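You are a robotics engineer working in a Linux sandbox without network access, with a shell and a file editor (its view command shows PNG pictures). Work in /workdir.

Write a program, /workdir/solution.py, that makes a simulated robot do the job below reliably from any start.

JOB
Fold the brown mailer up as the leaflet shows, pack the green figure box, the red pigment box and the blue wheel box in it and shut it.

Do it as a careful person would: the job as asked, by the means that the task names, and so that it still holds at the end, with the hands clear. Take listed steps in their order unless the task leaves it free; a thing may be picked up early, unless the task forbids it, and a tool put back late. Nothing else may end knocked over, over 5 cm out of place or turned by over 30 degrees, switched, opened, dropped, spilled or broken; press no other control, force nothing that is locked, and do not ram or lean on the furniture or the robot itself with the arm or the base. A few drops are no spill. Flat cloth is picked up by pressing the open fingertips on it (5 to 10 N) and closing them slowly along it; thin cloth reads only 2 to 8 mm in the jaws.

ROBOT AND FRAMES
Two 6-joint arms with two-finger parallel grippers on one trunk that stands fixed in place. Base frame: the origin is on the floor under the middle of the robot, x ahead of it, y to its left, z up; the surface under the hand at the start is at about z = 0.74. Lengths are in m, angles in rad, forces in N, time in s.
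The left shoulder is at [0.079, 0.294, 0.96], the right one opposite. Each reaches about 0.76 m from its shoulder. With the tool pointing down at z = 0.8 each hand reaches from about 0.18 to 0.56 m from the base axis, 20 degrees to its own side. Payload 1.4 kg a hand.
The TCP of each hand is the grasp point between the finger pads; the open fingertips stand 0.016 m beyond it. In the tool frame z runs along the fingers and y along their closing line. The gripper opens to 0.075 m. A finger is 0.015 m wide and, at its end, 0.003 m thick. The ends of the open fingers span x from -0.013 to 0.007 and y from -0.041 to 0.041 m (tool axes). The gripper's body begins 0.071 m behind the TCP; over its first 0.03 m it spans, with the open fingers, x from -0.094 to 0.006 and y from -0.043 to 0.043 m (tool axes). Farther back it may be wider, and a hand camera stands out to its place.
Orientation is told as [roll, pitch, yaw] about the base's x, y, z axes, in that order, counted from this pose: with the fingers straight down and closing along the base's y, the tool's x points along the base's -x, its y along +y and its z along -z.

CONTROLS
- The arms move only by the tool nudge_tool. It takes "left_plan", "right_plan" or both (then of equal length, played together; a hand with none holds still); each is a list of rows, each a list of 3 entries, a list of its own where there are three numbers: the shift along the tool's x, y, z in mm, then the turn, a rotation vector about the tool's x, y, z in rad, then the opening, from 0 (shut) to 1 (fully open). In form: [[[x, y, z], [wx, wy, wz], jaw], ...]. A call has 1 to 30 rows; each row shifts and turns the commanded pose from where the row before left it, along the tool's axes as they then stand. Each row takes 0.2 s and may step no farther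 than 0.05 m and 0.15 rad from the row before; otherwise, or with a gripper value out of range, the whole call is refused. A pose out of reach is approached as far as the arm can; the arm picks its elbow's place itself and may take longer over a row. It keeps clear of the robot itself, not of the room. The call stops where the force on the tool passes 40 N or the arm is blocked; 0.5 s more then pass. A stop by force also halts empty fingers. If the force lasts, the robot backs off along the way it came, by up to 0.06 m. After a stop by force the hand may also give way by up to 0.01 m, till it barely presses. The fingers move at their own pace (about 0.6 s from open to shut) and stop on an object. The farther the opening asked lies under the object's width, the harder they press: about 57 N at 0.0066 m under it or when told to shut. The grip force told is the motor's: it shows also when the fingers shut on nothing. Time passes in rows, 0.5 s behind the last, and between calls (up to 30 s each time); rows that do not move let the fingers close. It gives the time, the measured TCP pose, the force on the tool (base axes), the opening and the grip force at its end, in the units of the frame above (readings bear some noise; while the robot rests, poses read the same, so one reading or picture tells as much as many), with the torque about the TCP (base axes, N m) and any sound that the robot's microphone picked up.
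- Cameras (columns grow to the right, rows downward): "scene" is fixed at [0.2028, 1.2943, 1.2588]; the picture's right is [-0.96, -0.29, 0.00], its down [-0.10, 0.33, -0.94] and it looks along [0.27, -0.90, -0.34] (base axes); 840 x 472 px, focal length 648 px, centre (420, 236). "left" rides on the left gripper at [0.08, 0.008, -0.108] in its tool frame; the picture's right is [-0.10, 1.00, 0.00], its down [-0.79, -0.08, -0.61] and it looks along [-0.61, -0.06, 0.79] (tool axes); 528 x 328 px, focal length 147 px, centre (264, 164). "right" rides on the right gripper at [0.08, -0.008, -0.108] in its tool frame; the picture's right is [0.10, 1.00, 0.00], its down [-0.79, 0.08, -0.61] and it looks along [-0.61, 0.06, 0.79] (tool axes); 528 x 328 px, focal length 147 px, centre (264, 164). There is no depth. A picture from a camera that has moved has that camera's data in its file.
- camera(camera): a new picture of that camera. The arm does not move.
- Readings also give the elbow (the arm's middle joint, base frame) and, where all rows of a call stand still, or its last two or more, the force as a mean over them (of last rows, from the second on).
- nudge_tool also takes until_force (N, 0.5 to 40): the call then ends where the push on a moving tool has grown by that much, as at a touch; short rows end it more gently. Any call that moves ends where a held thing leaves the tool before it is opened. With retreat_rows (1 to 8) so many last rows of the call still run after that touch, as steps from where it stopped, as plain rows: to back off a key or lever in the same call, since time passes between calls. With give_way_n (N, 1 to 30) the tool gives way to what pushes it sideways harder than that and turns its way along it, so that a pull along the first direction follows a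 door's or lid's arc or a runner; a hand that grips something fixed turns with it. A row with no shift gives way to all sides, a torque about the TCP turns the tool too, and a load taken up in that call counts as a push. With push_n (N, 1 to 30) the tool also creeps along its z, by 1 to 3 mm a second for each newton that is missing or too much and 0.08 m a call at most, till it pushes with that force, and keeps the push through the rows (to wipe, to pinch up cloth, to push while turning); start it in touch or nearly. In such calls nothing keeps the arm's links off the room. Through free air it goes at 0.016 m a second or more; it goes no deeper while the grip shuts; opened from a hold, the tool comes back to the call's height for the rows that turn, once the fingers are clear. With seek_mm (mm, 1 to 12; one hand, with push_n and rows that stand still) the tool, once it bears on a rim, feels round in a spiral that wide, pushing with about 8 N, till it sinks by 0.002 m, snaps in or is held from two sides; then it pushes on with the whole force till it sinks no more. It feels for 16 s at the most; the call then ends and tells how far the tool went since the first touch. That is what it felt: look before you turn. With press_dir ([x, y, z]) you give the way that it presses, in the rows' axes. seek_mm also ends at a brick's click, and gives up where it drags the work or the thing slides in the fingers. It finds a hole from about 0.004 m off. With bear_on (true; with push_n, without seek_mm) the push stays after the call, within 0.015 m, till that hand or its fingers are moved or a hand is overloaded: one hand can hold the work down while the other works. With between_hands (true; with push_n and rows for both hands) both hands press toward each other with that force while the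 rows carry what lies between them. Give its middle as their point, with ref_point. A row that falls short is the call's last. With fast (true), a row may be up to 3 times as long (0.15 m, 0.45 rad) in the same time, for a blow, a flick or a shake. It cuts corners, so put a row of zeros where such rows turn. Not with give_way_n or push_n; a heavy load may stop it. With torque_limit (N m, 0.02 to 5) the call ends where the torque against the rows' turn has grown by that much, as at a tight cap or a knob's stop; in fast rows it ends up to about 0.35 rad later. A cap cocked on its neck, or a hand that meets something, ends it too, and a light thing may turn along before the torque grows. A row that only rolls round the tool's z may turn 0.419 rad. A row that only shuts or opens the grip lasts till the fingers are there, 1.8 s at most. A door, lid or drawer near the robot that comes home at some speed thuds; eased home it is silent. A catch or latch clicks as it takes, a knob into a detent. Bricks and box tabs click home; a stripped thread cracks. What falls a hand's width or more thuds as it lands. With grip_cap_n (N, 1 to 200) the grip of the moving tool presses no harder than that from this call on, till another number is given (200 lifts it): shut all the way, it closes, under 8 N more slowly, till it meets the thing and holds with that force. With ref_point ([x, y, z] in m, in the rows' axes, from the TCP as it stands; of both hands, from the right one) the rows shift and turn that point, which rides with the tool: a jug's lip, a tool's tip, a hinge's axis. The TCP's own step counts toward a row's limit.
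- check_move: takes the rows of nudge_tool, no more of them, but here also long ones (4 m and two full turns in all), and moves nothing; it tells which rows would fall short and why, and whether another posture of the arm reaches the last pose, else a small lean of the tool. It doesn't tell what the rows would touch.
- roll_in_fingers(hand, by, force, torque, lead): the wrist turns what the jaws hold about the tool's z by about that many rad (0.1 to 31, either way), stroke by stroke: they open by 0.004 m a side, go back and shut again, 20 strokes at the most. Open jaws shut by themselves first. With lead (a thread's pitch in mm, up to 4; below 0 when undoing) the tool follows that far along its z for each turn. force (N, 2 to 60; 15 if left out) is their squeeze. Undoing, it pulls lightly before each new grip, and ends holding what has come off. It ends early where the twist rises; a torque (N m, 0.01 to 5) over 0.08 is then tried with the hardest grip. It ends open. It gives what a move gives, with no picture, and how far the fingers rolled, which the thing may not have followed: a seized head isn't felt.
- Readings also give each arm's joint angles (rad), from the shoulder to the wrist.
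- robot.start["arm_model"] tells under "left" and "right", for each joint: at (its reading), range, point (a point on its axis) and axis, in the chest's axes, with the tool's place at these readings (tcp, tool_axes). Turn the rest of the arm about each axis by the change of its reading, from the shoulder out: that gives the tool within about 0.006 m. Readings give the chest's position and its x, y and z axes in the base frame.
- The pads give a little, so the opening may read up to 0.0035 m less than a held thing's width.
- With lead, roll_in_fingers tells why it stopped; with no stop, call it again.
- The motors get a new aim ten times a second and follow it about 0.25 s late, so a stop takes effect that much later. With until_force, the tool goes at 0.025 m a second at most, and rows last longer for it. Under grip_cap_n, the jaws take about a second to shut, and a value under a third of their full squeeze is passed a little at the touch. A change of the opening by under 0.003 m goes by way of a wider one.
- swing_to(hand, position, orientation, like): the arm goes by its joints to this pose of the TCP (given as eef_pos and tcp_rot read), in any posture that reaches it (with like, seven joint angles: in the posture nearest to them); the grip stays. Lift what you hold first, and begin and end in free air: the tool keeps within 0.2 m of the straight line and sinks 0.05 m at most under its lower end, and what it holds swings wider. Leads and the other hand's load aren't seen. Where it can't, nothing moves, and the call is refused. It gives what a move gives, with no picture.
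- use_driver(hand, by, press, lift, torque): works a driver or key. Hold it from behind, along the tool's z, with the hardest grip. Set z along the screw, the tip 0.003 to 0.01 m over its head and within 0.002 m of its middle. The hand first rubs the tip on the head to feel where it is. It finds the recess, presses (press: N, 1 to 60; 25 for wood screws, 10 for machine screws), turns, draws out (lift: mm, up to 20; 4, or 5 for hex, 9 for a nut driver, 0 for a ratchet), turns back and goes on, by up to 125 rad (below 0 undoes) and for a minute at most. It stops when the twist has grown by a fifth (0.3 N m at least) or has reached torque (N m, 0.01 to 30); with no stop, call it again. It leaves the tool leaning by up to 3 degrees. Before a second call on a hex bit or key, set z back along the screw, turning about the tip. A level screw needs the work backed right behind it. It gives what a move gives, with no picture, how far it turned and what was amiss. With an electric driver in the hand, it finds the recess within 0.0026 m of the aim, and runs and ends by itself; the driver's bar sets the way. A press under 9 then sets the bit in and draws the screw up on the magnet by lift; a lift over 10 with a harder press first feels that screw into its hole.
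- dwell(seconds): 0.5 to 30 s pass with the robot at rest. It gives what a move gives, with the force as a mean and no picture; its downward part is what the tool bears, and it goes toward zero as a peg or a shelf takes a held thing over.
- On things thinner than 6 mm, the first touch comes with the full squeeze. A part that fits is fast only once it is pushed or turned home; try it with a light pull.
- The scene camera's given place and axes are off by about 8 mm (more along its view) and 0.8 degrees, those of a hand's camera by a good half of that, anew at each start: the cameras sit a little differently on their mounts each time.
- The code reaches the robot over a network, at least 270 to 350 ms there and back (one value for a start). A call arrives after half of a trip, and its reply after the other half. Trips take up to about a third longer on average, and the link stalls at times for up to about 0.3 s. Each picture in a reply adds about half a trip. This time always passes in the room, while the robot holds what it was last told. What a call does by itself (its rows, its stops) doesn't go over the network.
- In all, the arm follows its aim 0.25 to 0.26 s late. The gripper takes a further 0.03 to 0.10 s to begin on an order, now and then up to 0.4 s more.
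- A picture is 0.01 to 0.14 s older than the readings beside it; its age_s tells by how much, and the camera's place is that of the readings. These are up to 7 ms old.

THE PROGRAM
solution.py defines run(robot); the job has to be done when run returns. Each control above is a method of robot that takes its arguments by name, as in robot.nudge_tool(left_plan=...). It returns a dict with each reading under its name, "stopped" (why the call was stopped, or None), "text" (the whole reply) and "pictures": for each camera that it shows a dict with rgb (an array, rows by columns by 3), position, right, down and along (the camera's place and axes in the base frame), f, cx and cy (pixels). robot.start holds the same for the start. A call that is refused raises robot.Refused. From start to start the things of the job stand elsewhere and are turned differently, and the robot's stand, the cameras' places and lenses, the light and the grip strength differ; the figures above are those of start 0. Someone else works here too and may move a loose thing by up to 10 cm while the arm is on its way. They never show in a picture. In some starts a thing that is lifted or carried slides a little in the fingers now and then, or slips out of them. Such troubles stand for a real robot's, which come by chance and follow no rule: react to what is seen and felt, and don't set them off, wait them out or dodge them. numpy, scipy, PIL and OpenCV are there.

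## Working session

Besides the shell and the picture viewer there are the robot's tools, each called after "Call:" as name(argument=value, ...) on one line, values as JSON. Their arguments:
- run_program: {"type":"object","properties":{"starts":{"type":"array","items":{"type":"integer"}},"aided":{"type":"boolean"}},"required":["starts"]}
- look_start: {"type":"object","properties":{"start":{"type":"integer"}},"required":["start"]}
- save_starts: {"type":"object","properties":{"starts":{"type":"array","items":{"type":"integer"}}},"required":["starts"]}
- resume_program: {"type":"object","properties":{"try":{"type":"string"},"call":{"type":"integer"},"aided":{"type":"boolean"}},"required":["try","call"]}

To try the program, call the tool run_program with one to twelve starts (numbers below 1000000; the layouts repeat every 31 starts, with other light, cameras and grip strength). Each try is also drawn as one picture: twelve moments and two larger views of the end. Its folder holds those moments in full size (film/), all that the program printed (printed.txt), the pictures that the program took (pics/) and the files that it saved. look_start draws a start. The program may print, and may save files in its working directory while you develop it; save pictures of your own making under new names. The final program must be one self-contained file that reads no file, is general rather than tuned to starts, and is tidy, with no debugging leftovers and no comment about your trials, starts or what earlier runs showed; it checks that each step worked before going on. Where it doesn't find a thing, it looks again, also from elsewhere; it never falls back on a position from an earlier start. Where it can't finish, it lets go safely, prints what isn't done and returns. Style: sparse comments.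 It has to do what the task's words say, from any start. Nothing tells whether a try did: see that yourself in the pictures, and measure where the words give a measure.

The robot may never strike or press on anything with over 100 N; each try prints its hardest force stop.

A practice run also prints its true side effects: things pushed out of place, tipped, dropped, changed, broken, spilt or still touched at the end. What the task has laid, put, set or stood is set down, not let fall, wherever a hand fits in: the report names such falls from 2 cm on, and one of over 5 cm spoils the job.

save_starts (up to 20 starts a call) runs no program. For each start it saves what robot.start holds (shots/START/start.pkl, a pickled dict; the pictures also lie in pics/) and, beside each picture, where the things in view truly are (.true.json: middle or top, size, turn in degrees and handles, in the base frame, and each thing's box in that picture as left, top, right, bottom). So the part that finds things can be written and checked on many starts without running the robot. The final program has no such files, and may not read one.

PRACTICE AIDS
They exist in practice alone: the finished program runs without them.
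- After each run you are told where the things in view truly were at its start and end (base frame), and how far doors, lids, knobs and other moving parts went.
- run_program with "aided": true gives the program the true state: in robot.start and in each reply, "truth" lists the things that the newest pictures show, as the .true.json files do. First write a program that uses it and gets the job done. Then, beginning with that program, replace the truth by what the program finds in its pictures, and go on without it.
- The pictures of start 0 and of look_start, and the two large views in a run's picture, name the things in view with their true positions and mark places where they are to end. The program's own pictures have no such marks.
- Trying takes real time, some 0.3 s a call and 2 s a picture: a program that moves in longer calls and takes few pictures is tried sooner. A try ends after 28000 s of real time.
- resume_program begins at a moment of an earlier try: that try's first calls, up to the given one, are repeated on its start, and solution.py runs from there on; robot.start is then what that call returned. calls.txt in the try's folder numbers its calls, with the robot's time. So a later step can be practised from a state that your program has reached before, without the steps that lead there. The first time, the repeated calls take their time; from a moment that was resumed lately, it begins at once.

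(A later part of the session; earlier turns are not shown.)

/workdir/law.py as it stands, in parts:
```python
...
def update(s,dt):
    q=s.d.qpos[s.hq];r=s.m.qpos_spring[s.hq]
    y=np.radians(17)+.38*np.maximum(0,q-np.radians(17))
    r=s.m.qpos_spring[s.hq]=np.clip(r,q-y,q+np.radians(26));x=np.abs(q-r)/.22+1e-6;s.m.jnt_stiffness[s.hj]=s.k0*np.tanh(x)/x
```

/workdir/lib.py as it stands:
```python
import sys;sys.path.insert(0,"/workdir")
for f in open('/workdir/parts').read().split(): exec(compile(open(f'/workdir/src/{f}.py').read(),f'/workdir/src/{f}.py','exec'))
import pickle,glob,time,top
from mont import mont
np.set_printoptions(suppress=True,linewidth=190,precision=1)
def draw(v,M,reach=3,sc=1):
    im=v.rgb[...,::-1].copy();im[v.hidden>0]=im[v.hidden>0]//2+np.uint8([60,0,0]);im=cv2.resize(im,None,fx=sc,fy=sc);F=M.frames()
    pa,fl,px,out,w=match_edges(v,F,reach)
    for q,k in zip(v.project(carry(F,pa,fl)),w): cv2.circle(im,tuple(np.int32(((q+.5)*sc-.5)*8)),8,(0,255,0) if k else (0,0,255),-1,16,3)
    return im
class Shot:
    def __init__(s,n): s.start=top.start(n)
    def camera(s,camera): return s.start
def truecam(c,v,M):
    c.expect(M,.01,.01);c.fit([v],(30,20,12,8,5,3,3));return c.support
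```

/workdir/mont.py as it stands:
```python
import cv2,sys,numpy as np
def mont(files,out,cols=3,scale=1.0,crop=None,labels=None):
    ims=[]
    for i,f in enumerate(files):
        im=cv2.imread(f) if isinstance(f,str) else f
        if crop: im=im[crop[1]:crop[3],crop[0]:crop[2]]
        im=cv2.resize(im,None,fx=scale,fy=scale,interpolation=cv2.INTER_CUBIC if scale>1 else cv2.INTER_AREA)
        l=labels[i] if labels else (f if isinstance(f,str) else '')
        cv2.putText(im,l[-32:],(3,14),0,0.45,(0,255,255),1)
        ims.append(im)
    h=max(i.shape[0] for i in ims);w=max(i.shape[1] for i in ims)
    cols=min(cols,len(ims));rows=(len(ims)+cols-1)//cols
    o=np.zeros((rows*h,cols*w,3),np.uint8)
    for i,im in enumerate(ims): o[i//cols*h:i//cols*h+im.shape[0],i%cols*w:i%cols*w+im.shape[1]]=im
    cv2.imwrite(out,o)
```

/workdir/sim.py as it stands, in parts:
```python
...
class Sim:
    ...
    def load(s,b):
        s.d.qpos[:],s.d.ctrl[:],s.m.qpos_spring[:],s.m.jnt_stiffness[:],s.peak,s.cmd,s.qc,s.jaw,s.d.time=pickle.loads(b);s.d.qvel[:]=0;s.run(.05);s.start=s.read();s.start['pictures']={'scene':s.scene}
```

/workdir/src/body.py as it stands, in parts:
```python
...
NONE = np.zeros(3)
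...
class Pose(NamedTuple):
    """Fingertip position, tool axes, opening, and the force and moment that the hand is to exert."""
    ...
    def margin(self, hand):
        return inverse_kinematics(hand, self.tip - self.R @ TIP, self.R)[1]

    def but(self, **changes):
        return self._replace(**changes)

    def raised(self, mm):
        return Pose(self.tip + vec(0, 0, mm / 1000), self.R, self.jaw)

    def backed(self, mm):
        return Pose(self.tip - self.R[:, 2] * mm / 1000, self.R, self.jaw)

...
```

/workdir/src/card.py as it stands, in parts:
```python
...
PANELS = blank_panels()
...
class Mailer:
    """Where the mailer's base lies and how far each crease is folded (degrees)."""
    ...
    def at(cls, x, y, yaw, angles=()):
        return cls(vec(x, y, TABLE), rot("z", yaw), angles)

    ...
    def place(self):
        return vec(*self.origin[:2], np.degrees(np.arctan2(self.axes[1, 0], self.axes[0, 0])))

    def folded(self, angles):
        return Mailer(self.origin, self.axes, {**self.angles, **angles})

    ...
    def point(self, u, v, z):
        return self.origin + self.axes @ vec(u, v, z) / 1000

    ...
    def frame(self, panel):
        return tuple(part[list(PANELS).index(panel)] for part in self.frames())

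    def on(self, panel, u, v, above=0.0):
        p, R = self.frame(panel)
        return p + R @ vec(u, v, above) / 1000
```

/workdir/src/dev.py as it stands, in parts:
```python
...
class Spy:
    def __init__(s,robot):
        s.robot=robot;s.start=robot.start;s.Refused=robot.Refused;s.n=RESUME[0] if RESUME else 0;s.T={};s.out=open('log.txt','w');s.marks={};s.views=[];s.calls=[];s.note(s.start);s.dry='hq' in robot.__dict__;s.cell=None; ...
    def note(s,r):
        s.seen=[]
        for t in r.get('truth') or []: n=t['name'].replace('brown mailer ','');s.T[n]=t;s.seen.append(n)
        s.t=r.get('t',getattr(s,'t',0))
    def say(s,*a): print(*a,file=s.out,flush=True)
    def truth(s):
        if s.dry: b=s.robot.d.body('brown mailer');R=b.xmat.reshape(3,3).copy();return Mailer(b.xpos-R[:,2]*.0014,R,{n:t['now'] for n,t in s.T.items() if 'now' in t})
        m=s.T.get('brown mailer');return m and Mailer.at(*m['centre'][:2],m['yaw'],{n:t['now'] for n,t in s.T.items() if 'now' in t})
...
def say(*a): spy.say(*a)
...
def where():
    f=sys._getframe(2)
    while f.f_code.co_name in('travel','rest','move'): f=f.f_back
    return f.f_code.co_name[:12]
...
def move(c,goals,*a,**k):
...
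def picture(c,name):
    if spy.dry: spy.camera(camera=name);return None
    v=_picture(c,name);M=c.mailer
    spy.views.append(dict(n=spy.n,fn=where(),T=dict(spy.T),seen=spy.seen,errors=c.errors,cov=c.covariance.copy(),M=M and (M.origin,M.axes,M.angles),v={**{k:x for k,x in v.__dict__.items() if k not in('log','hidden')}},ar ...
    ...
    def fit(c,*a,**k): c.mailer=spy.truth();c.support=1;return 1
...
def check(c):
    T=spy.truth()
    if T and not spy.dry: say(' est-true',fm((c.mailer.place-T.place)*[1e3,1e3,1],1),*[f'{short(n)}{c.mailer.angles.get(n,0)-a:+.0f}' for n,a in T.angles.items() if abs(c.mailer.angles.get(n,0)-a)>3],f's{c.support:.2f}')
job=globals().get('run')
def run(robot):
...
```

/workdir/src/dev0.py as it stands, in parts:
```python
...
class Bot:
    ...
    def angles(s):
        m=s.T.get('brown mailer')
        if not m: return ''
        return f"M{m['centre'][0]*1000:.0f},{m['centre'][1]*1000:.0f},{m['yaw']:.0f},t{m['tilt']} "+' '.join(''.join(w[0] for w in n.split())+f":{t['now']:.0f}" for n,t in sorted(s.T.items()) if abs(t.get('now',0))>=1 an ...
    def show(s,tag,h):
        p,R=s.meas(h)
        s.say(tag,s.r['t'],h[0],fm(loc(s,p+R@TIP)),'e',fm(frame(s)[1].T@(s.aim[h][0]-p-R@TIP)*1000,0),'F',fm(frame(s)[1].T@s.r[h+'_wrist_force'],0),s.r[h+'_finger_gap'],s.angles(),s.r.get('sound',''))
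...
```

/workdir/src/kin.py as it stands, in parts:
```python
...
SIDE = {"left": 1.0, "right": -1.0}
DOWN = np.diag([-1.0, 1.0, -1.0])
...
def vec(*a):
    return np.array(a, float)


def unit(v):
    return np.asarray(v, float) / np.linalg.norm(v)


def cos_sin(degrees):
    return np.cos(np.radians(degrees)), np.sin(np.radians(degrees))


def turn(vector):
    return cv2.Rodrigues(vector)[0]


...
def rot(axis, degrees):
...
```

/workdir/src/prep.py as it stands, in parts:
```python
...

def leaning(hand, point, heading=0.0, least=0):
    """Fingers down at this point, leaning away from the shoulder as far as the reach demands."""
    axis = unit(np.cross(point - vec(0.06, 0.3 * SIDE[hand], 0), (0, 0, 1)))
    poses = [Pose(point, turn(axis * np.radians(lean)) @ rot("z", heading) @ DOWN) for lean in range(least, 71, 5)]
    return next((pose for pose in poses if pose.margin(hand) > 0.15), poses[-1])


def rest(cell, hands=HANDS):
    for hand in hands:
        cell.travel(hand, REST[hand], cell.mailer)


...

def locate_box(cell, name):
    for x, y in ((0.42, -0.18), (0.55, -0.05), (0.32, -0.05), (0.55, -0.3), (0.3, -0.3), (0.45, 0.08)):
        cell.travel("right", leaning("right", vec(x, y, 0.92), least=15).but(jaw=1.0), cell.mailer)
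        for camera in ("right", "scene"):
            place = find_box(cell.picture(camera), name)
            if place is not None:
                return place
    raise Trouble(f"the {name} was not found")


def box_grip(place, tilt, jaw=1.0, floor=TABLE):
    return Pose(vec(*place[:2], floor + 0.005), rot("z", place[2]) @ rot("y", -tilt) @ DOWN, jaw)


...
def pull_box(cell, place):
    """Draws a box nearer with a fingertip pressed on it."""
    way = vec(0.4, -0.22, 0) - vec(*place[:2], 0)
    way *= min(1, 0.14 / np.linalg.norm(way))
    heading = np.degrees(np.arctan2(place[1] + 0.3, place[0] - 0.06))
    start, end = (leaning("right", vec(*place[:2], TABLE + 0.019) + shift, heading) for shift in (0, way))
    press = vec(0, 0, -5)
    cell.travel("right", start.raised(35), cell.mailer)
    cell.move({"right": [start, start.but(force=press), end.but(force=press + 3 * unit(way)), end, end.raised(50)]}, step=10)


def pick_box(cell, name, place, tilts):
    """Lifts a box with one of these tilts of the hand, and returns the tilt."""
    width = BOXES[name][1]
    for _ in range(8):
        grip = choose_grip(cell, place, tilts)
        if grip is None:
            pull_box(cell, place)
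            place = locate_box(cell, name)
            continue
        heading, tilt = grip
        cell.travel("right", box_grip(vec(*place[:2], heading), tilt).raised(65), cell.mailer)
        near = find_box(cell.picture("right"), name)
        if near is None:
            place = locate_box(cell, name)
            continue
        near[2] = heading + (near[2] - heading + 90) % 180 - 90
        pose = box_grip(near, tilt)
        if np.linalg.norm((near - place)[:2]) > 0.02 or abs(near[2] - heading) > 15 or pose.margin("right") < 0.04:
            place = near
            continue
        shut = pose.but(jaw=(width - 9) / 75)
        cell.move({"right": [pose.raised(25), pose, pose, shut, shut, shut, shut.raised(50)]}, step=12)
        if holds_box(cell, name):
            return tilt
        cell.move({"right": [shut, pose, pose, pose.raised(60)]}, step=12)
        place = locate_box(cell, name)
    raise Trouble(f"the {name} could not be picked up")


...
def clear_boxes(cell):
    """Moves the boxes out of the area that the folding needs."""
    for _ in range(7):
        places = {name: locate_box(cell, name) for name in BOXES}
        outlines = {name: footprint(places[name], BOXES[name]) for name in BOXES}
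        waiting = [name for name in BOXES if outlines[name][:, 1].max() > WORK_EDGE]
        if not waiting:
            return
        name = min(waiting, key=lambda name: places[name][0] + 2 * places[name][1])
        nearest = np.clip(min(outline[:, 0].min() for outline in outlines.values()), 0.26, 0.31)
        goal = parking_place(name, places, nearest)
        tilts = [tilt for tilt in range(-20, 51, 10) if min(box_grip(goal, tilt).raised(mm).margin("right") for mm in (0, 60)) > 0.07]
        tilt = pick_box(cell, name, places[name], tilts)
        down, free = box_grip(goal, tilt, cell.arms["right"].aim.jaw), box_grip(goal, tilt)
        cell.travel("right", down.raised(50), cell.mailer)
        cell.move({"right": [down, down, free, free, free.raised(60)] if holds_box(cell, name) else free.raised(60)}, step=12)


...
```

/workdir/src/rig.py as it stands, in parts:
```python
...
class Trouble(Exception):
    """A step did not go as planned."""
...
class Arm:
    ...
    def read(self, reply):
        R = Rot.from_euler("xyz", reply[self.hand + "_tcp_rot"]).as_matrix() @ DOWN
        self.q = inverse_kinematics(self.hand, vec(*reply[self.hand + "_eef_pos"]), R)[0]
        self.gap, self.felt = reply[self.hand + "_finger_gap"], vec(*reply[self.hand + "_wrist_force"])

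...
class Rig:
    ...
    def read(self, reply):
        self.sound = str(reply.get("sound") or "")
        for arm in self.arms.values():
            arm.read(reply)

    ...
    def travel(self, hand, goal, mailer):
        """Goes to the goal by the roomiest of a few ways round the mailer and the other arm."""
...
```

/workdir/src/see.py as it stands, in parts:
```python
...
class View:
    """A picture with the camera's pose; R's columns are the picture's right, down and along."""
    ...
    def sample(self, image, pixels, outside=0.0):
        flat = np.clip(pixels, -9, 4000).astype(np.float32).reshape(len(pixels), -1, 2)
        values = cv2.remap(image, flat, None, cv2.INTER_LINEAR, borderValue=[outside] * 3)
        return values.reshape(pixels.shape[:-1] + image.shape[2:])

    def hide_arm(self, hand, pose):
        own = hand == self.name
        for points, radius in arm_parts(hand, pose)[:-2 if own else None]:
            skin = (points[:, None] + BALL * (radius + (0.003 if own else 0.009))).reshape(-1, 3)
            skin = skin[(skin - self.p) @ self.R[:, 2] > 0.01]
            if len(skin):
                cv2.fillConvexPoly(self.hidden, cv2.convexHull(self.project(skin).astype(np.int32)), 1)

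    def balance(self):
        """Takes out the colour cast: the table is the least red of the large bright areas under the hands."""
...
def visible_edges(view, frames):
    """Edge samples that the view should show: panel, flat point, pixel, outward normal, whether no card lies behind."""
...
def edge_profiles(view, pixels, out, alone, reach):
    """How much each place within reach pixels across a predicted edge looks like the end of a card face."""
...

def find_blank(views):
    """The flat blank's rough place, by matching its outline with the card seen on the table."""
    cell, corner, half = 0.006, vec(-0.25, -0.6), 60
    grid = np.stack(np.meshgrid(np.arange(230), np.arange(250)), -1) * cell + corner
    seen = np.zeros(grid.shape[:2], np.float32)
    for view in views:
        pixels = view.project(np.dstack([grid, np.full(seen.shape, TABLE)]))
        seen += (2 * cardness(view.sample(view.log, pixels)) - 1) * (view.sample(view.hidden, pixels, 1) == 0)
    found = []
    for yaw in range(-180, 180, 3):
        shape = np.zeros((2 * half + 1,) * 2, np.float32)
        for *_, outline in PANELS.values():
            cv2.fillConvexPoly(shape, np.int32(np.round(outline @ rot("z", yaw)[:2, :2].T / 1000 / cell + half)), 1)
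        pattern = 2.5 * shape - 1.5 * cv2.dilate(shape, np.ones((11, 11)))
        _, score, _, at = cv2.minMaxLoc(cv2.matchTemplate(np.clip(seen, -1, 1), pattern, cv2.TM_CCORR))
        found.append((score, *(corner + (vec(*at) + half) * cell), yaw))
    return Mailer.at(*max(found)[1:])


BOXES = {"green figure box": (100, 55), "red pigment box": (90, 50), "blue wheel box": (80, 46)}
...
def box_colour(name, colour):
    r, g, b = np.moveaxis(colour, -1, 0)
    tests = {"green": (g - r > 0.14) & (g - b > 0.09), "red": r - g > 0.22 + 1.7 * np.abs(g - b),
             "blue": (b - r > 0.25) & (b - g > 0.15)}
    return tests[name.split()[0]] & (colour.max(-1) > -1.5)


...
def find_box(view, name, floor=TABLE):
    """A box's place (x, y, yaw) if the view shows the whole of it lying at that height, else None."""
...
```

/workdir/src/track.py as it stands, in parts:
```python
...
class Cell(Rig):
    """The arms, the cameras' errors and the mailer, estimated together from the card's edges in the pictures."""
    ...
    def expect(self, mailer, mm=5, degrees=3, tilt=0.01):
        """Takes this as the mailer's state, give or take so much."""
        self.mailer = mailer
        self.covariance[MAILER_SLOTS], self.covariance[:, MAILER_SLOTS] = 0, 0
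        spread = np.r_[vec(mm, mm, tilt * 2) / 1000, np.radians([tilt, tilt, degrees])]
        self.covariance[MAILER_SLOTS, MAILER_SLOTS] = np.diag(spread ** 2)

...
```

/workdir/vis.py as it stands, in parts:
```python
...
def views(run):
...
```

```bash
cd /workdir && cat >> lib.py <<'E'
def rundir(run): return glob.glob(f'/workdir/runs/{run}*')[0]
def records(run): return pickle.load(open(rundir(run)+'/views.pkl','rb'))
def revive(r):
    v=View.__new__(View);v.__dict__.update(r['v']);v.log=np.log(cv2.GaussianBlur(v.rgb.astype(np.float32),(0,0),.6)+6);v.hidden=np.zeros(v.rgb.shape[:2],np.uint8)
    for h,p in r['arms'].items(): v.hide_arm(h,Pose(*p))
    v.balance();m=r['T']['brown mailer'];v.T=Mailer.at(*m['centre'][:2],m['yaw'],{n:t['now'] for n,t in r['T'].items() if 'now' in t});v.M=r['M'] and Mailer(*r['M']);v.r=r;return v
E
cat > /tmp/t3.py <<'E'
exec(open('/workdir/lib.py').read());ims=[]
for r in records('034'):
    if r['fn'] in('locate_box','pick_box'):
        v=revive(r);f=find_box(v,'red pigment box');print(r['n'],v.name[0],None if f is None else np.int32(f*[1e3,1e3,1]),end='; ')
        im=v.rgb[...,::-1].copy();im[box_colour('red',v.log)&(v.hidden==0)]=255,0,255;ims.append(im)
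mont(ims[5:9],'/workdir/v/a.png',4,.7)
E
python /tmp/t3.py
```

```text
34 r [718 -74  67]; 36 r [719 -73  65]; 38 r [719 -73  66]; 39 s [722 -73  67]; 41 r None; 45 r [721 -72  68]; 47 r None; 52 r [720 -69  68]; 53 s [722 -73  67]; 55 r [721 -73  67]; 56 s [722 -73  68]; 58 r [725 -67  64]; 60 r [721 -72  69]; 62 r [721 -71  70]; 63 s [722 -73  67]; 67 r [721 -71  68]; 71 r [719 -74  68]; 75 r [721 -71  69]; 79 r None; 80 s [722 -73  66]; 84 r [721 -71  67]; 88 r [720 -74  66]; 92 r [721 -71  67]; 96 r [719 -73  66]; 
```

View /workdir/v/a.png

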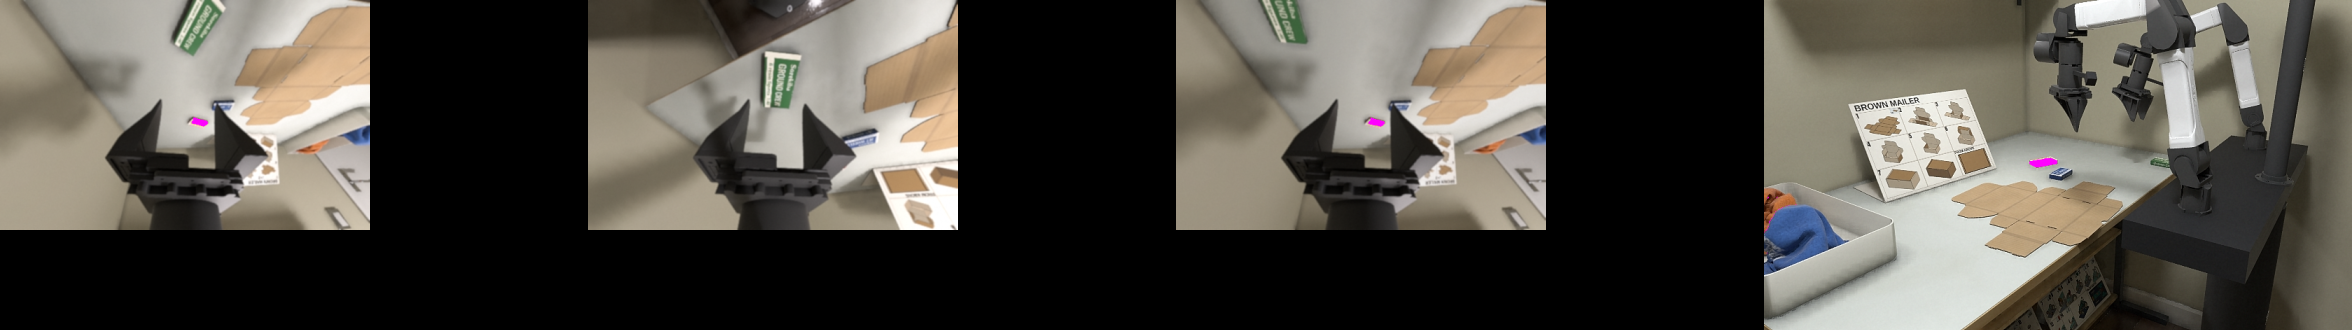

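```bash
cd /workdir && python - <<'E'
s=open('src/prep.py').read()
s=s.replace("range(least, 71, 5)","range(least, 57, 4)").replace("pose.margin(hand) > 0.15), poses[-1])","pose.margin(hand) > 0.12), poses[-1])")
s=s.replace("heading = np.degrees(np.arctan2(place[1] + 0.3, place[0] - 0.06))\n","heading = np.degrees(np.arctan2(place[1] + 0.3, place[0] - 0.06)) - 90\n")
s=s.replace("range(-20, 51, 10)","range(-20, 41, 10)")
a=s.index('def locate_box');b=s.index('def box_grip')
s=s[:a]+'''def locate_boxes(cell, names):
    places = {}
    for x, y in ((0.5, -0.16), (0.34, -0.16), (0.6, -0.05), (0.6, -0.28), (0.45, 0.05), (0.3, -0.3)):
        cell.travel("right", leaning("right", vec(x, y, 0.93), least=24).but(jaw=1.0), cell.mailer)
        for camera in ("right", "scene"):
            view = cell.picture(camera)
            found = {name: find_box(view, name) for name in names if name not in places}
            places.update({name: place for name, place in found.items() if place is not None})
            if len(places) == len(names):
                return places
    raise Trouble("not found: " + ", ".join(name for name in names if name not in places))


'''+s[b:]
s=s.replace("place = locate_box(cell, name)","place = locate_boxes(cell, [name])[name]").replace("{name: locate_box(cell, name) for name in BOXES}","locate_boxes(cell, BOXES)")
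s=s.replace("key=lambda name: places[name][0] + 2 * places[name][1])","key=lambda name: np.linalg.norm(places[name][:2] - (0.35, -0.35)))")
open('src/prep.py','w').write(s)
E
./x 'spy.quiet=1;survey(c);check(c);mark("s");clear_boxes(c);mark("cleared");place_blank(c);check(c);calibrate(c,9,2);check(c)'
```

```text
(no output)
```

Call:
run_program(starts=[21,12], aided=true)

```text
start 21: the program ran to its end; ended at 359 s after 160 calls; force stops 0; side effects: none; picture: runs/035_start21/film.png
truly, at the start (base frame, m): brown mailer middle [0.433, 0.253, 0.741], turned -86.0 degrees; green figure box middle [0.36, -0.09, 0.748], turned -18.0 degrees; brown mailer inside top [0.437, 0.253, 0.743], turned -86.0 degrees; red pigment box middle [0.724, -0.081, 0.748], turned 67.0 degrees; blue wheel box middle [0.598, -0.004, 0.748], turned -85.0 degrees; brown mailer front wall middle [0.335, 0.246, 0.741], turned to 0.0 degrees (shut 90.0, open 0.0); brown mailer left front ear middle [0.327, 0.373, 0.741], turned to -0.0 degrees (shut 90.0, open 0.0); brown mailer right front ear middle [0.346, 0.118, 0.741], turned to -0.0 degrees (shut 90.0, open 0.0); brown mailer left outer wall middle [0.423, 0.392, 0.741], turned to 0.0 degrees (shut 90.0, open 0.0); brown mailer right outer wall middle [0.443, 0.113, 0.741], turned to 0.0 degrees (shut 90.0, open 0.0); brown mailer left wall top middle [0.42, 0.432, 0.741], turned to 0.0 degrees (shut 90.0, open 0.0); brown mailer back wall middle [0.531, 0.26, 0.741], turned to -0.0 degrees (shut 90.0, open 0.0); brown mailer right wall top middle [0.446, 0.073, 0.741], turned to 0.0 degrees (shut 90.0, open 0.0); brown mailer right inner wall middle [0.449, 0.034, 0.741], turned to 0.0 degrees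 (shut 90.0, open 0.0); brown mailer left inner wall middle [0.417, 0.471, 0.741], turned to 0.0 degrees (shut 90.0, open 0.0); brown mailer left back ear middle [0.52, 0.387, 0.741], turned to 0.0 degrees (shut 90.0, open 0.0)
truly, at the end (base frame, m): brown mailer middle [0.38, 0.03, 0.742], turned -124.0 degrees; green figure box middle [0.351, -0.327, 0.748], turned 0.0 degrees; brown mailer inside top [0.384, 0.028, 0.743], turned -124.0 degrees; red pigment box middle [0.57, -0.326, 0.748], turned 0.0 degrees; blue wheel box middle [0.459, -0.326, 0.748], turned -2.0 degrees; brown mailer right back ear middle [0.388, -0.129, 0.742], turned to 0.1 degrees (shut 90.0, open 0.0); brown mailer left front ear middle [0.373, 0.19, 0.742], turned to 0.1 degrees (shut 90.0, open 0.0); brown mailer right inner wall middle [0.257, -0.15, 0.742], turned to -0.0 degrees (shut 90.0, open 0.0); brown mailer right lid wing middle [0.473, -0.178, 0.742], turned to 0.1 degrees (shut 90.0, open 0.0); brown mailer right wall top middle [0.279, -0.118, 0.742], turned to -0.0 degrees (shut 90.0, open 0.0); brown mailer right outer wall middle [0.301, -0.085, 0.742], turned to 0.0 degrees (shut 90.0, open 0.0); brown mailer left inner wall middle [0.504, 0.211, 0.742], turned to -0.0 degrees (shut 90.0, open 0.0); brown mailer left wall top middle [0.482, 0.179, 0.742], turned to 0.2 degrees (shut 90.0, open 0.0); brown mailer left outer wall middle [0.459, 0.146, 0.742], turned to -0.0 degrees (shut 90.0, open 0.0); brown mailer front wall middle [0.3, 0.086, 0.741], turned to 0.0 degrees (shut 90.0, open 0.0); brown mailer back wall middle [0.461, -0.025, 0.742], turned to -0.0 degrees (shut 90.0, open 0.0)
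truly, parts that move: brown mailer front wall turns from 90 (shut) to 0 (open) degrees: 0 at the start, 0 to 0.1 on the way, 0 at the end; brown mailer left front ear turns from 90 (shut) to 0 (open) degrees: -0 at the start, -0 to 0.1 on the way, 0.1 at the end; brown mailer right front ear turns from 90 (shut) to 0 (open) degrees: -0 at the start, -0 to 0.1 on the way, 0.1 at the end; brown mailer left outer wall turns from 90 (shut) to 0 (open) degrees: 0 at the start, 0 to 0 on the way, -0 at the end; brown mailer right outer wall turns from 90 (shut) to 0 (open) degrees: 0 at the start, 0 to 0 on the way, 0 at the end; brown mailer left wall top turns from 90 (shut) to 0 (open) degrees: 0 at the start, -0.2 to 0.2 on the way, 0.2 at the end; brown mailer back wall turns from 90 (shut) to 0 (open) degrees: -0 at the start, -0.1 to -0 on the way, -0 at the end; brown mailer right wall top turns from 90 (shut) to 0 (open) degrees: 0 at the start, 0 to 0 on the way, -0 at the end

start 12: the program ran to its end; ended at 508 s after 228 calls; force stops 0; side effects: none; picture: runs/035_start12/film.png
truly, at the start (base frame, m): brown mailer middle [0.484, 0.221, 0.741], turned 61.0 degrees; green figure box middle [0.332, -0.22, 0.748], turned 78.0 degrees; brown mailer inside top [0.481, 0.223, 0.743], turned 61.0 degrees; red pigment box middle [0.32, -0.04, 0.748], turned 157.0 degrees; blue wheel box middle [0.544, -0.147, 0.748], turned 93.0 degrees; brown mailer left inner wall middle [0.378, 0.029, 0.741], turned to 0.0 degrees (shut 90.0, open 0.0); brown mailer left lid wing middle [0.256, 0.211, 0.741], turned to 0.0 degrees (shut 90.0, open 0.0); brown mailer left back ear middle [0.338, 0.156, 0.741], turned to 0.0 degrees (shut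 90.0, open 0.0); brown mailer left wall top middle [0.397, 0.064, 0.741], turned to 0.0 degrees (shut 90.0, open 0.0); brown mailer left outer wall middle [0.417, 0.099, 0.741], turned to 0.0 degrees (shut 90.0, open 0.0); brown mailer lid middle [0.314, 0.315, 0.741], turned to -0.0 degrees (shut 90.0, open 0.0); brown mailer back wall middle [0.398, 0.269, 0.741], turned to -0.0 degrees (shut 90.0, open 0.0); brown mailer left front ear middle [0.507, 0.063, 0.741], turned to -0.0 degrees (shut 90.0, open 0.0); brown mailer tuck flap middle [0.233, 0.36, 0.741], turned to -0.0 degrees (shut 90.0, open 0.0); brown mailer right lid wing middle [0.372, 0.42, 0.741], turned to 0.0 degrees (shut 90.0, open 0.0); brown mailer right back ear middle [0.462, 0.38, 0.741], turned to 0.0 degrees (shut 90.0, open 0.0)
truly, at the end (base frame, m): brown mailer middle [0.385, 0.033, 0.742], turned -122.0 degrees; green figure box middle [0.318, -0.322, 0.748], turned 1.0 degrees; brown mailer inside top [0.389, 0.031, 0.743], turned -122.0 degrees; red pigment box middle [0.525, -0.319, 0.748], turned -179.0 degrees; blue wheel box middle [0.42, -0.322, 0.748], turned -179.0 degrees; brown mailer right back ear middle [0.4, -0.126, 0.742], turned to 0.1 degrees (shut 90.0, open 0.0); brown mailer left front ear middle [0.371, 0.192, 0.742], turned to 0.3 degrees (shut 90.0, open 0.0); brown mailer right inner wall middle [0.269, -0.153, 0.742], turned to 0.0 degrees (shut 90.0, open 0.0); brown mailer right wall top middle [0.29, -0.119, 0.742], turned to 0.2 degrees (shut 90.0, open 0.0); brown mailer right lid wing middle [0.487, -0.171, 0.742], turned to 0.4 degrees (shut 90.0, open 0.0); brown mailer right outer wall middle [0.311, -0.086, 0.742], turned to 0.0 degrees (shut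 90.0, open 0.0); brown mailer left inner wall middle [0.501, 0.219, 0.742], turned to -0.0 degrees (shut 90.0, open 0.0); brown mailer left wall top middle [0.481, 0.186, 0.742], turned to 0.4 degrees (shut 90.0, open 0.0); brown mailer left outer wall middle [0.459, 0.152, 0.742], turned to 0.0 degrees (shut 90.0, open 0.0); brown mailer back wall middle [0.468, -0.019, 0.742], turned to -0.0 degrees (shut 90.0, open 0.0); brown mailer front wall middle [0.302, 0.085, 0.742], turned to 0.1 degrees (shut 90.0, open 0.0)
truly, parts that move: brown mailer left inner wall turns from 90 (shut) to 0 (open) degrees: 0 at the start, -0.1 to 0 on the way, -0 at the end; brown mailer left lid wing turns from 90 (shut) to 0 (open) degrees: 0 at the start, 0 to 1.3 on the way, 1 at the end; brown mailer left back ear turns from 90 (shut) to 0 (open) degrees: 0 at the start, 0 to 0.4 on the way, 0.4 at the end; brown mailer left wall top turns from 90 (shut) to 0 (open) degrees: 0 at the start, 0 to 0.6 on the way, 0.4 at the end; brown mailer left outer wall turns from 90 (shut) to 0 (open) degrees: 0 at the start, -0.1 to 0.1 on the way, 0 at the end; brown mailer lid turns from 90 (shut) to 0 (open) degrees: -0 at the start, -0 to 0.1 on the way, 0 at the end; brown mailer back wall turns from 90 (shut) to 0 (open) degrees: -0 at the start, -0.1 to -0 on the way, -0 at the end; brown mailer left front ear turns from 90 (shut) to 0 (open) degrees: -0 at the start, -0 to 0.3 on the way, 0.3 at the end
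```

```bash
cd /workdir && ./lg
```

```text
# runs/035_start12
start M:484,221,61,0
 est-true 2.8,-7.4,-0.9 s0.91
== s 32 t63.4
== cleared 101 t209.2
drag L9,42,3 e2,9,-1 F2,4,6 R-261,-2,6 e-0,1,2 F4,-1,5 M:478,114,37,0
drag L7,37,3 e3,13,-1 F2,4,7 R-264,-1,5 e-3,2,1 F2,-1,7 M:478,110,36,0
drag L6,34,3 e2,14,-1 F2,4,6 R-265,-1,5 e-7,4,1 F2,0,8 M:478,108,35,0
drag L58,156,3 e-21,25,-1 F-4,6,11 R-159,-109,5 e0,-2,1 F4,-1,6 M:461,47,10,0
drag L66,144,2 e-17,27,-2 F-3,6,9 R-163,-108,5 e-4,-4,1 F4,-2,7 M:464,42,8,0
drag L75,132,3 e-16,25,-1 F-4,6,9 R-166,-108,4 e-11,-5,0 F-0,-2,9 M:467,38,5,0
drag L-6,196,3 e-17,1,-1 F-5,2,7 R-55,-76,6 e5,-2,2 F5,-1,7 M:434,32,-19,0
drag L-0,196,2 e-23,2,-2 F-6,1,9 R-60,-76,5 e6,-4,1 F4,-1,6 M:433,32,-21,0
drag L0,194,3 e-14,-3,-1 F-5,1,8 R-50,-74,6 e7,-2,2 F5,0,8 M:403,44,-47,0
drag L7,194,2 e-31,-7,-2 F-7,1,10 R-59,-72,6 e9,-3,2 F5,0,7 M:401,45,-49,0
drag L-149,127,3 e-6,-7,-1 F-1,-5,7 R57,-63,6 e3,1,2 F3,4,7 M:380,87,-82,0
drag L-45,94,3 e-12,-14,-1 F-4,-4,8 R167,16,5 e2,2,1 F-2,4,5 M:382,45,-109,0
drag L-37,102,3 e-16,-17,-1 F-5,-3,7 R168,12,4 e5,-1,0 F-1,3,8 M:385,44,-111,0
drag L-32,107,3 e-15,-18,-1 F-6,-4,9 R168,10,4 e8,-5,-0 F-0,2,10 M:387,43,-113,0
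drag L-67,-35,4 e2,6,-0 F-1,-2,3 R118,171,4 e-0,7,0 F-3,4,6 M:387,33,-121,0
drag L-69,-40,74 e0,1,-0 F-1,-0,1 R122,162,74 e4,-2,-0 F1,-0,-0 M:385,33,-122,0
 est-true 0.2,-5.3,-0.9 s0.86
 est-true -0.7,-5.8,-1.0 s0.92
== end 228 t507.9
# runs/035_start21
start M:433,253,-86,0
 est-true 0.4,1.4,0.4 s0.76
== s 32 t63.7
== cleared 74 t168.2
drag L-109,62,5 e-8,-2,1 F-4,-1,7 R315,-64,3 e-2,9,-1 F-3,5,4 M:428,188,-95,0
drag L-103,63,5 e-9,-3,1 F-4,-2,7 R318,-72,3 e-0,10,-1 F-1,3,6 M:429,182,-96,0
drag L26,7,5 e8,-3,1 F-1,-1,7 R231,-31,4 e-7,2,-0 F-5,2,5 M:388,50,-119,0
drag L27,8,5 e16,-5,1 F-0,-1,7 R234,-33,4 e-10,2,-0 F-6,1,5 M:387,46,-120,0
drag L27,9,6 e25,-6,2 F1,-1,5 R236,-34,4 e-11,1,-0 F-5,2,3 M:386,44,-120,0
drag L-59,-47,6 e-2,-4,2 F-3,-2,8 R108,181,4 e-2,1,-0 F-4,3,6 M:384,36,-122,0
drag L-62,-99,5 e4,-2,1 F-3,-3,7 R96,229,3 e-1,0,-1 F-3,2,5 M:380,31,-124,0
 est-true 1.4,3.8,0.2 s0.81
 est-true -0.0,4.5,0.2 s0.85
== end 160 t358.5
```

```bash
cd /workdir
echo kin card body see rig track prep fold > parts; cat > src/fold.py <<'E'


def finger(mailer, hand, w, v, z, out=0, forward=0, roll=0, jaw=0.0, force=NONE):
    """A pose in the mailer's axes (mm, degrees); w and out count toward the hand's own side."""
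    s = SIDE[hand]
    R = mailer.axes @ rot("y", -s * out) @ rot("x", forward) @ rot("z", 90 - s * roll) @ DOWN
    return Pose(mailer.point(-s * w, v, z), R, jaw, mailer.axes @ (vec(*force) * (-s, 1, 1)))


def pinch(mailer, hand, panel, w, v, heading, flip, jaw=0.0, above=0.0):
    """Fingers on both faces of a panel; heading 0 points inward, 90 toward the lid's end of the flat blank."""
    s, (c, n) = SIDE[hand], cos_sin(heading)
    z, x = vec(s * c, n, 0), flip * vec(-s * n, c, 0)
    return Pose(mailer.on(panel, -s * w, v, above), mailer.frame(panel)[1] @ np.column_stack([x, np.cross(z, x), z]), jaw)


def hold_down(cell, hand, pose, push=14):
    cell.travel(hand, pose.raised(22), cell.mailer)
    cell.move({hand: [pose, pose.but(force=vec(0, 0, -push))]}, step=6)


def lift_off(cell, hand, mm=30):
    pose = cell.arms[hand].aim
    cell.move({hand: [pose.raised(0), pose.raised(mm)]}, step=10)
E
cat > /tmp/b.txt <<'E'
M=c.mailer;hold_down(c,'left',finger(M,'left',62,185,4,28,33));spy.quiet=0
for fw,o,fh,dn,st in((8,0,5,3,3),(8,-10,5,3,3),(20,0,5,3,3),(20,-10,5,3,3),(0,-5,7,3,3),(8,-5,3.5,3,3),(8,-5,7,4,6)):
    say('#',fw,o,fh,dn,st)
    def at(r,a,f=0,t=0,z=0):
        cs,n=cos_sin(a);return finger(M,'right',92.5+r*cs,204,r*n+z,o-a,fw,force=(-f*cs-t*n,0,t*cs-f*n))
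    c.travel('right',at(75,0,z=20),M);c.move({'right':[at(75,0),at(75,0,0,-dn)]},step=5)
    c.move({'right':[at(66,0,1.5,-dn),at(66,0,fh+1,-dn)]},step=3)
    c.move({'right':[at(66,0,fh,1),at(66,7,fh,2),at(66,14,fh,2)]},step=st)
    spy.quiet=1;c.move({'right':[at(80,14),at(80,14,z=10)]},step=10);spy.quiet=0
E
./x "$(cat /tmp/b.txt)" -r 035_start21:end -d 21 -real 035_start21:end -t 12
```

```text
main R168,204,29 e-2,-0,-1 F-0,1,0 rlw:4
# 8 -5 3.5 3 3
main R168,202,-3 e0,-2,-3 F1,-0,6 
main R165,200,-4 e6,-4,-4 F6,0,2 
main R160,202,18 e3,-2,2 F4,-1,0 rlw:23
main R168,204,29 e-2,-0,-1 F-0,-0,0 rlw:4
# 8 -5 7 4 6
main R168,202,-3 e0,-2,-3 F0,-0,6 
main R165,200,-4 e7,-4,-4 F9,-1,2 
main R159,201,21 e3,-3,5 F8,-1,2 rlw:27 M:380,28,-123,0
main R168,204,29 e-2,-0,-1 F1,1,0 rlw:5
== end 197 t76.3
 sim 77 real 23
```

Call:
resume_program(try="035_start21", call=160, aided=true)

```text
start 21: the program ran to its end; ended at 436 s after 37 calls; force stops 0; side effects: mailer lid is still touched; picture: runs/036_start21/film.png
truly, at the start (base frame, m): brown mailer middle [0.433, 0.253, 0.741], turned -86.0 degrees; green figure box middle [0.36, -0.09, 0.748], turned -18.0 degrees; brown mailer inside top [0.437, 0.253, 0.743], turned -86.0 degrees; red pigment box middle [0.724, -0.081, 0.748], turned 67.0 degrees; blue wheel box middle [0.598, -0.004, 0.748], turned -85.0 degrees; brown mailer front wall middle [0.335, 0.246, 0.741], turned to 0.0 degrees (shut 90.0, open 0.0); brown mailer left front ear middle [0.327, 0.373, 0.741], turned to -0.0 degrees (shut 90.0, open 0.0); brown mailer right front ear middle [0.346, 0.118, 0.741], turned to -0.0 degrees (shut 90.0, open 0.0); brown mailer left outer wall middle [0.423, 0.392, 0.741],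 turned to 0.0 degrees (shut 90.0, open 0.0); brown mailer right outer wall middle [0.443, 0.113, 0.741], turned to 0.0 degrees (shut 90.0, open 0.0); brown mailer left wall top middle [0.42, 0.432, 0.741], turned to 0.0 degrees (shut 90.0, open 0.0); brown mailer back wall middle [0.531, 0.26, 0.741], turned to -0.0 degrees (shut 90.0, open 0.0); brown mailer right wall top middle [0.446, 0.073, 0.741], turned to 0.0 degrees (shut 90.0, open 0.0); brown mailer right inner wall middle [0.449, 0.034, 0.741], turned to 0.0 degrees (shut 90.0, open 0.0); brown mailer left inner wall middle [0.417, 0.471, 0.741], turned to 0.0 degrees (shut 90.0, open 0.0); brown mailer left back ear middle [0.52, 0.387, 0.741], turned to 0.0 degrees (shut 90.0, open 0.0)
truly, at the end (base frame, m): brown mailer middle [0.381, 0.03, 0.742], turned -124.0 degrees; green figure box middle [0.351, -0.327, 0.748], turned 0.0 degrees; brown mailer inside top [0.384, 0.028, 0.743], turned -124.0 degrees; red pigment box middle [0.57, -0.326, 0.748], turned 0.0 degrees; blue wheel box middle [0.459, -0.326, 0.748], turned -2.0 degrees; brown mailer left lid wing middle [0.609, 0.019, 0.742], turned to 0.2 degrees (shut 90.0, open 0.0); brown mailer right lid wing middle [0.475, -0.178, 0.747], turned to 10.8 degrees (shut 90.0, open 0.0); brown mailer lid middle [0.541, -0.079, 0.741], turned to 0.0 degrees (shut 90.0, open 0.0); brown mailer left back ear middle [0.532, 0.081, 0.742], turned to 0.1 degrees (shut 90.0, open 0.0); brown mailer back wall middle [0.462, -0.025, 0.741], turned to -0.0 degrees (shut 90.0, open 0.0); brown mailer right back ear middle [0.389, -0.13, 0.742], turned to 0.2 degrees (shut 90.0, open 0.0); brown mailer tuck flap middle [0.618, -0.131, 0.742], turned to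 0.1 degrees (shut 90.0, open 0.0); brown mailer left outer wall middle [0.459, 0.146, 0.741], turned to 0.0 degrees (shut 90.0, open 0.0); brown mailer right wall top middle [0.279, -0.119, 0.742], turned to -0.0 degrees (shut 90.0, open 0.0); brown mailer right outer wall middle [0.302, -0.086, 0.742], turned to 0.1 degrees (shut 90.0, open 0.0); brown mailer left wall top middle [0.482, 0.179, 0.742], turned to 0.1 degrees (shut 90.0, open 0.0)
truly, parts that move: brown mailer front wall turns from 90 (shut) to 0 (open) degrees: 0 at the start, 0 to 0.1 on the way, 0 at the end; brown mailer left front ear turns from 90 (shut) to 0 (open) degrees: -0 at the start, -0 to 0.1 on the way, 0.1 at the end; brown mailer right front ear turns from 90 (shut) to 0 (open) degrees: -0 at the start, -0 to 0.1 on the way, 0.1 at the end; brown mailer left outer wall turns from 90 (shut) to 0 (open) degrees: 0 at the start, 0 to 0 on the way, 0 at the end; brown mailer right outer wall turns from 90 (shut) to 0 (open) degrees: 0 at the start, 0 to 0.1 on the way, 0.1 at the end; brown mailer left wall top turns from 90 (shut) to 0 (open) degrees: 0 at the start, -0.2 to 0.2 on the way, 0.1 at the end; brown mailer back wall turns from 90 (shut) to 0 (open) degrees: -0 at the start, -0.1 to -0 on the way, -0 at the end; brown mailer right wall top turns from 90 (shut) to 0 (open) degrees: 0 at the start, 0 to 0 on the way, -0 at the end
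```

```bash
cd /workdir && ./lg | cut -c6-
```

```text
s/036_start21
 M:380,30,-124,0
down L-63,188,9 e-1,3,5 F-3,-2,16 
 5 3 3
R169,202,-1 e1,-2,-1 F1,-2,5 
R157,201,-0 e-2,-3,-0 F6,-1,2 
R154,201,18 e-3,-3,2 F5,-0,0 rlw:16
R173,202,28 e3,-2,-2 F0,-0,-1 rlw:1
10 5 3 3
R166,203,-0 e-1,-1,-0 F-1,1,6 
R157,199,-1 e-1,-5,-1 F7,-0,3 
R154,200,19 e-3,-4,3 F4,-0,-0 rlw:18
R171,203,29 e1,-1,-1 F0,-0,-1 rlw:3
0 5 3 3
R167,202,1 e-1,-2,1 F0,-0,5 
R157,200,0 e-2,-4,0 F7,-1,3 
R154,201,19 e-2,-3,3 F6,-2,-1 rlw:19
R172,202,29 e2,-2,-0 F-0,0,-1 rlw:4
-10 5 3 3
R167,203,2 e-0,-1,2 F-1,-1,5 
R158,199,1 e-1,-5,1 F4,-1,5 
R155,200,20 e-2,-4,4 F5,-1,-1 rlw:20
R172,202,29 e2,-2,0 F1,-0,-1 rlw:4
5 7 3 3
R167,202,-1 e-0,-2,-1 F0,1,6 
R157,199,-2 e-1,-5,-2 F9,-1,1 
R152,200,23 e-5,-4,7 F7,-2,1 rlw:27
R171,203,28 e0,-1,-1 F-0,-0,-0 rlw:8
5 3.5 3 3
R168,202,-0 e0,-2,-0 F-1,-0,4 
R158,200,-1 e-1,-4,-1 F6,-1,3 
R154,201,20 e-3,-3,4 F3,-1,0 rlw:27
R170,203,29 e-0,-1,-0 F1,-0,-0 rlw:9
5 7 4 6
R167,202,-0 e-0,-2,-0 F-1,0,5 
R158,198,-1 e-1,-6,-1 F6,-0,3 
R152,199,22 e-4,-5,6 F7,-3,2 rlw:30
R171,203,29 e1,-1,-1 F1,-0,0 rlw:11
d 197 t435.6
```

```bash
cd /workdir
cat >> src/track.py <<'E'

    def scan(self, views, crease, low, high):
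        options = [self.mailer.folded({crease: angle}) for angle in np.arange(low, high + 1, 3)]
        self.mailer = max(options, key=lambda mailer: agreement(views, mailer))

    def observe(self, cameras, creases=(), mm=5, degrees=3, tilt=0.01):
        """Measures the mailer anew; creases gives the ranges of those that may have moved far."""
        views = [self.picture(name) for name in cameras]
        self.expect(self.mailer, mm, degrees, tilt)
        self.fit(views, (20, 12, 8, 5) if mm > 8 else (8, 5), give=3)
        for crease in creases:
            self.scan(views, crease, *creases[crease])
        self.fit(views, (5, 3, 3), give=5)
        return self.mailer
E
python - <<'E'
s=open('src/see.py').read()
s=s.replace('def find_blank','''def agreement(views, mailer):
    """How well the pictures bear out the edges that this state of the mailer would show."""
    frames, total = mailer.frames(), 0.0
    for view in views:
        _, _, pixels, out, alone = visible_edges(view, frames)
        if len(pixels):
            total += (edge_profiles(view, pixels, out, alone, 2)[1].max(1) - np.where(alone, 0.4, 0.25)).sum()
    return total


def find_blank''')
s=s.replace('''        flat = np.clip(pixels''','''        if not len(pixels):
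            return np.zeros(pixels.shape[:-1] + image.shape[2:])
        flat = np.clip(pixels''')
open('src/see.py','w').write(s)
s=open('src/dev.py').read()
s=s.replace("job=globals()","""_observe=Cell.observe;CHEAT=1
def observe(c,cams,*a,**k):
    _observe(c,cams,*a,**k);check(c)
    if not spy.dry: spy.views[-1]['obs']=(len(cams),a,k,where())
    if CHEAT and spy.truth(): c.mailer=c.mailer.folded({n:x for n,x in spy.truth().angles.items() if abs(x-c.mailer.angles.get(n,0))>8 and spy.at[n]>spy.n-len(cams)})
    return c.mailer
Cell.observe=observe
job=globals()""").replace("s.T[n]=t;s.seen","s.T[n]=t;s.at[n]=s.n;s.seen").replace("s.T={};s.out","s.T={};s.at=dict.fromkeys(PANELS,-9);s.out")
s=s.replace("if abs(c.mailer.angles.get(n,0)-a)>3]","if abs(c.mailer.angles.get(n,0)-a)>3 and spy.at[n]>spy.n-3]")
open('src/dev.py','w').write(s)
E
cat >> src/fold.py <<'E'


def raise_wing(cell):
    """Presses a fingertip against the edge of the right lid wing and lifts it by friction, to get a handle."""
    mailer = cell.mailer
    hold_down(cell, "left", finger(mailer, "left", 66, 175, 5, 28, 25), 12)

    def on_arc(radius, angle, inward=0.0, upward=0.0):
        c, s = cos_sin(angle)
        return finger(mailer, "right", 92.5 + radius * c, 207, radius * s, -min(angle + 5, 40), 12 + angle / 5,
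                      force=(-inward * c - upward * s, 0, upward * c - inward * s))

    cell.travel("right", on_arc(76, 0).raised(30), mailer)
    mailer = cell.observe(["right"])
    cell.move({"right": [on_arc(76, 0), on_arc(76, 0, 0, -3), on_arc(66, 0, 1.5, -3), on_arc(66, 0, 6.5, -3), on_arc(66, 0, 5.5, 1)]
               + [on_arc(66, angle, 5.5, 1.8) for angle in range(8, 65, 8)]}, step=4)
    cell.move({"right": [on_arc(82, 62), on_arc(110, 40)]}, step=12)
    lift_off(cell, "left")
    cell.mailer = mailer.folded({"right lid wing": 28})
    cell.observe(["right", "scene"], {"right lid wing": (0, 60)})


def fold_back_wall(cell):
    """Holds the lid by its wing and bends the back wall well past upright, so that it springs back to upright."""
    mailer = cell.mailer
    hold_down(cell, "left", finger(mailer, "left", -45, -38, 5, 20, 28, 70), 13)

    def grip(wall, lid, wing, heading=-35, **details):
        state = mailer.folded({"back wall": wall, "lid": lid, "right lid wing": wing})
        return pinch(state, "right", "right lid wing", 124, 198, heading, -1, **details)

    def bend(wall, lid, wing, push, twist):
        return grip(wall, lid, wing).but(force=mailer.axes @ rot("x", wall)[:, 2] * push, moment=mailer.axes[:, 0] * twist)

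    cell.travel("right", grip(0, 0, 42, -20, jaw=0.6).backed(65), mailer)
    cell.move({"right": [grip(0, 0, 42, -20, jaw=0.6, above=-12).backed(42), grip(0, 0, 46, -22, jaw=0.6).backed(15),
                         grip(0, 0, 58, jaw=0.4)] + [grip(0, 0, 58)] * 4}, step=8)
    cell.move({"right": [bend(*stage) for stage in (
        (20, 0, 45, 2, 0), (50, 0, 25, 2, -0.1), (90, 0, 0, 2.5, -0.12), (105, -15, -12, 7, -0.65), (120, -30, -15, 7, -0.6),
        (135, -45, -15, 7, -0.55), (150, -60, -15, 7, -0.45), (160, -72, -15, 7, -0.35), (140, -62, -10, 5, -0.3),
        (110, -50, 0, 3, -0.2), (88, -42, 10, 0, 0))]}, step=12)
E
./x 'raise_wing(c);mark("w");fold_back_wall(c);c.picture("scene")' -s fold_back_wall -r 035_start21:end -d 21 -real 035_start21:end -t 32 | awk '!s[$0]++' | cut -c1-150
```

```text
start M:380,30,-124,0
TROUBLE a pose is out of the left arm's reach ['main:1070', 'raise_wing:940', 'hold_down:928', 'travel:605']
== end 160 t0.3
 sim 0 real 0
```

```bash
cd /workdir && python - <<'E'
s=open('src/prep.py').read()
a=s.index('def leaning');b=s.index('def rest')
s=s[:a]+'''def within_reach(hand, pose, least=0):
    """The pose, leaning away from the shoulder as far as the reach demands."""
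    axis = unit(np.cross(pose.tip - vec(0.06, 0.3 * SIDE[hand], 0), (0, 0, 1)))
    poses = [pose.but(R=turn(axis * np.radians(lean)) @ pose.R) for lean in range(least, 57, 4)]
    return next((pose for pose in poses if pose.margin(hand) > 0.12), poses[-1])


def leaning(hand, point, heading=0.0, least=0):
    return within_reach(hand, Pose(point, rot("z", heading) @ DOWN), least)


'''+s[b:]
open('src/prep.py','w').write(s)
s=open('src/fold.py').read()
s=s.replace("push=14):\n","push=14):\n    pose = within_reach(hand, pose)\n")
open('src/fold.py','w').write(s)
E
./x 'raise_wing(c);mark("w");fold_back_wall(c);c.picture("scene")' -s fold_back_wall -r 035_start21:end -d 21 -real 035_start21:end -t 32 | awk '!s[$0]++' | cut -c1-150
```

```text
start M:380,30,-124,0
hold_down L-67,174,1 e-1,-1,-4 F-0,-1,15 
raise_wing R167,206,30 e-2,-1,1 F-0,-0,-0 
TROUBLE a pose is out of the right arm's reach ['main:1075', 'raise_wing:954']
== end 164 t10.7
 sim 11 real 5
```

```bash
cd /workdir && python - <<'E'
s=open('src/prep.py').read()
s=s.replace('''    poses = [pose.but(R=turn(axis * np.radians(lean)) @ pose.R) for lean in range(least, 57, 4)]
    return next((pose for pose in poses if pose.margin(hand) > 0.12), poses[-1])
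''','''    for lean in range(least, 57, 2):
        leant = pose.but(R=turn(axis * np.radians(lean)) @ pose.R)
        if leant.margin(hand) > 0.12:
            break
    return leant
''')
open('src/prep.py','w').write(s)
s=open('src/fold.py').read()
s=s.replace("    pose = within_reach(hand, pose)\n","").replace("return Pose(mailer.point(-s * w, v, z), R, jaw, mailer.axes @ (vec(*force) * (-s, 1, 1)))","return within_reach(hand, Pose(mailer.point(-s * w, v, z), R, jaw, mailer.axes @ (vec(*force) * (-s, 1, 1))))").replace("12 + angle / 5","12 + angle / 4")
open('src/fold.py','w').write(s)
E
./x 'raise_wing(c);mark("w");fold_back_wall(c);c.picture("scene")' -s fold_back_wall -r 035_start21:end -d 21 -real 035_start21:end -t 32 | awk '!s[$0]++' | cut -c1-150
```

```text
start M:380,30,-124,0
hold_down L-67,174,1 e-1,-1,-4 F-1,0,13 
raise_wing R122,210,59 e1,3,-1 F3,1,3 rlw:67 M:380,27,-123,0
raise_wing R174,208,71 e-3,1,-0 F0,-1,-0 rlw:30
lift_off L-68,175,34 e-2,-0,-1 F1,-0,-0 
== w 170 t25.1
hold_down L44,-36,5 e-1,2,-0 F0,2,12 
fold_back_wa R154,215,41 e1,2,1 F0,1,0 g45 
fold_back_wa R125,203,34 e1,-0,-0 F-1,-0,-0 g45 
TROUBLE a pose is out of the right arm's reach ['main:1077', 'fold_back_wall:977', 'move:1030']
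== end 175 t42.4
 sim 43 real 16
```

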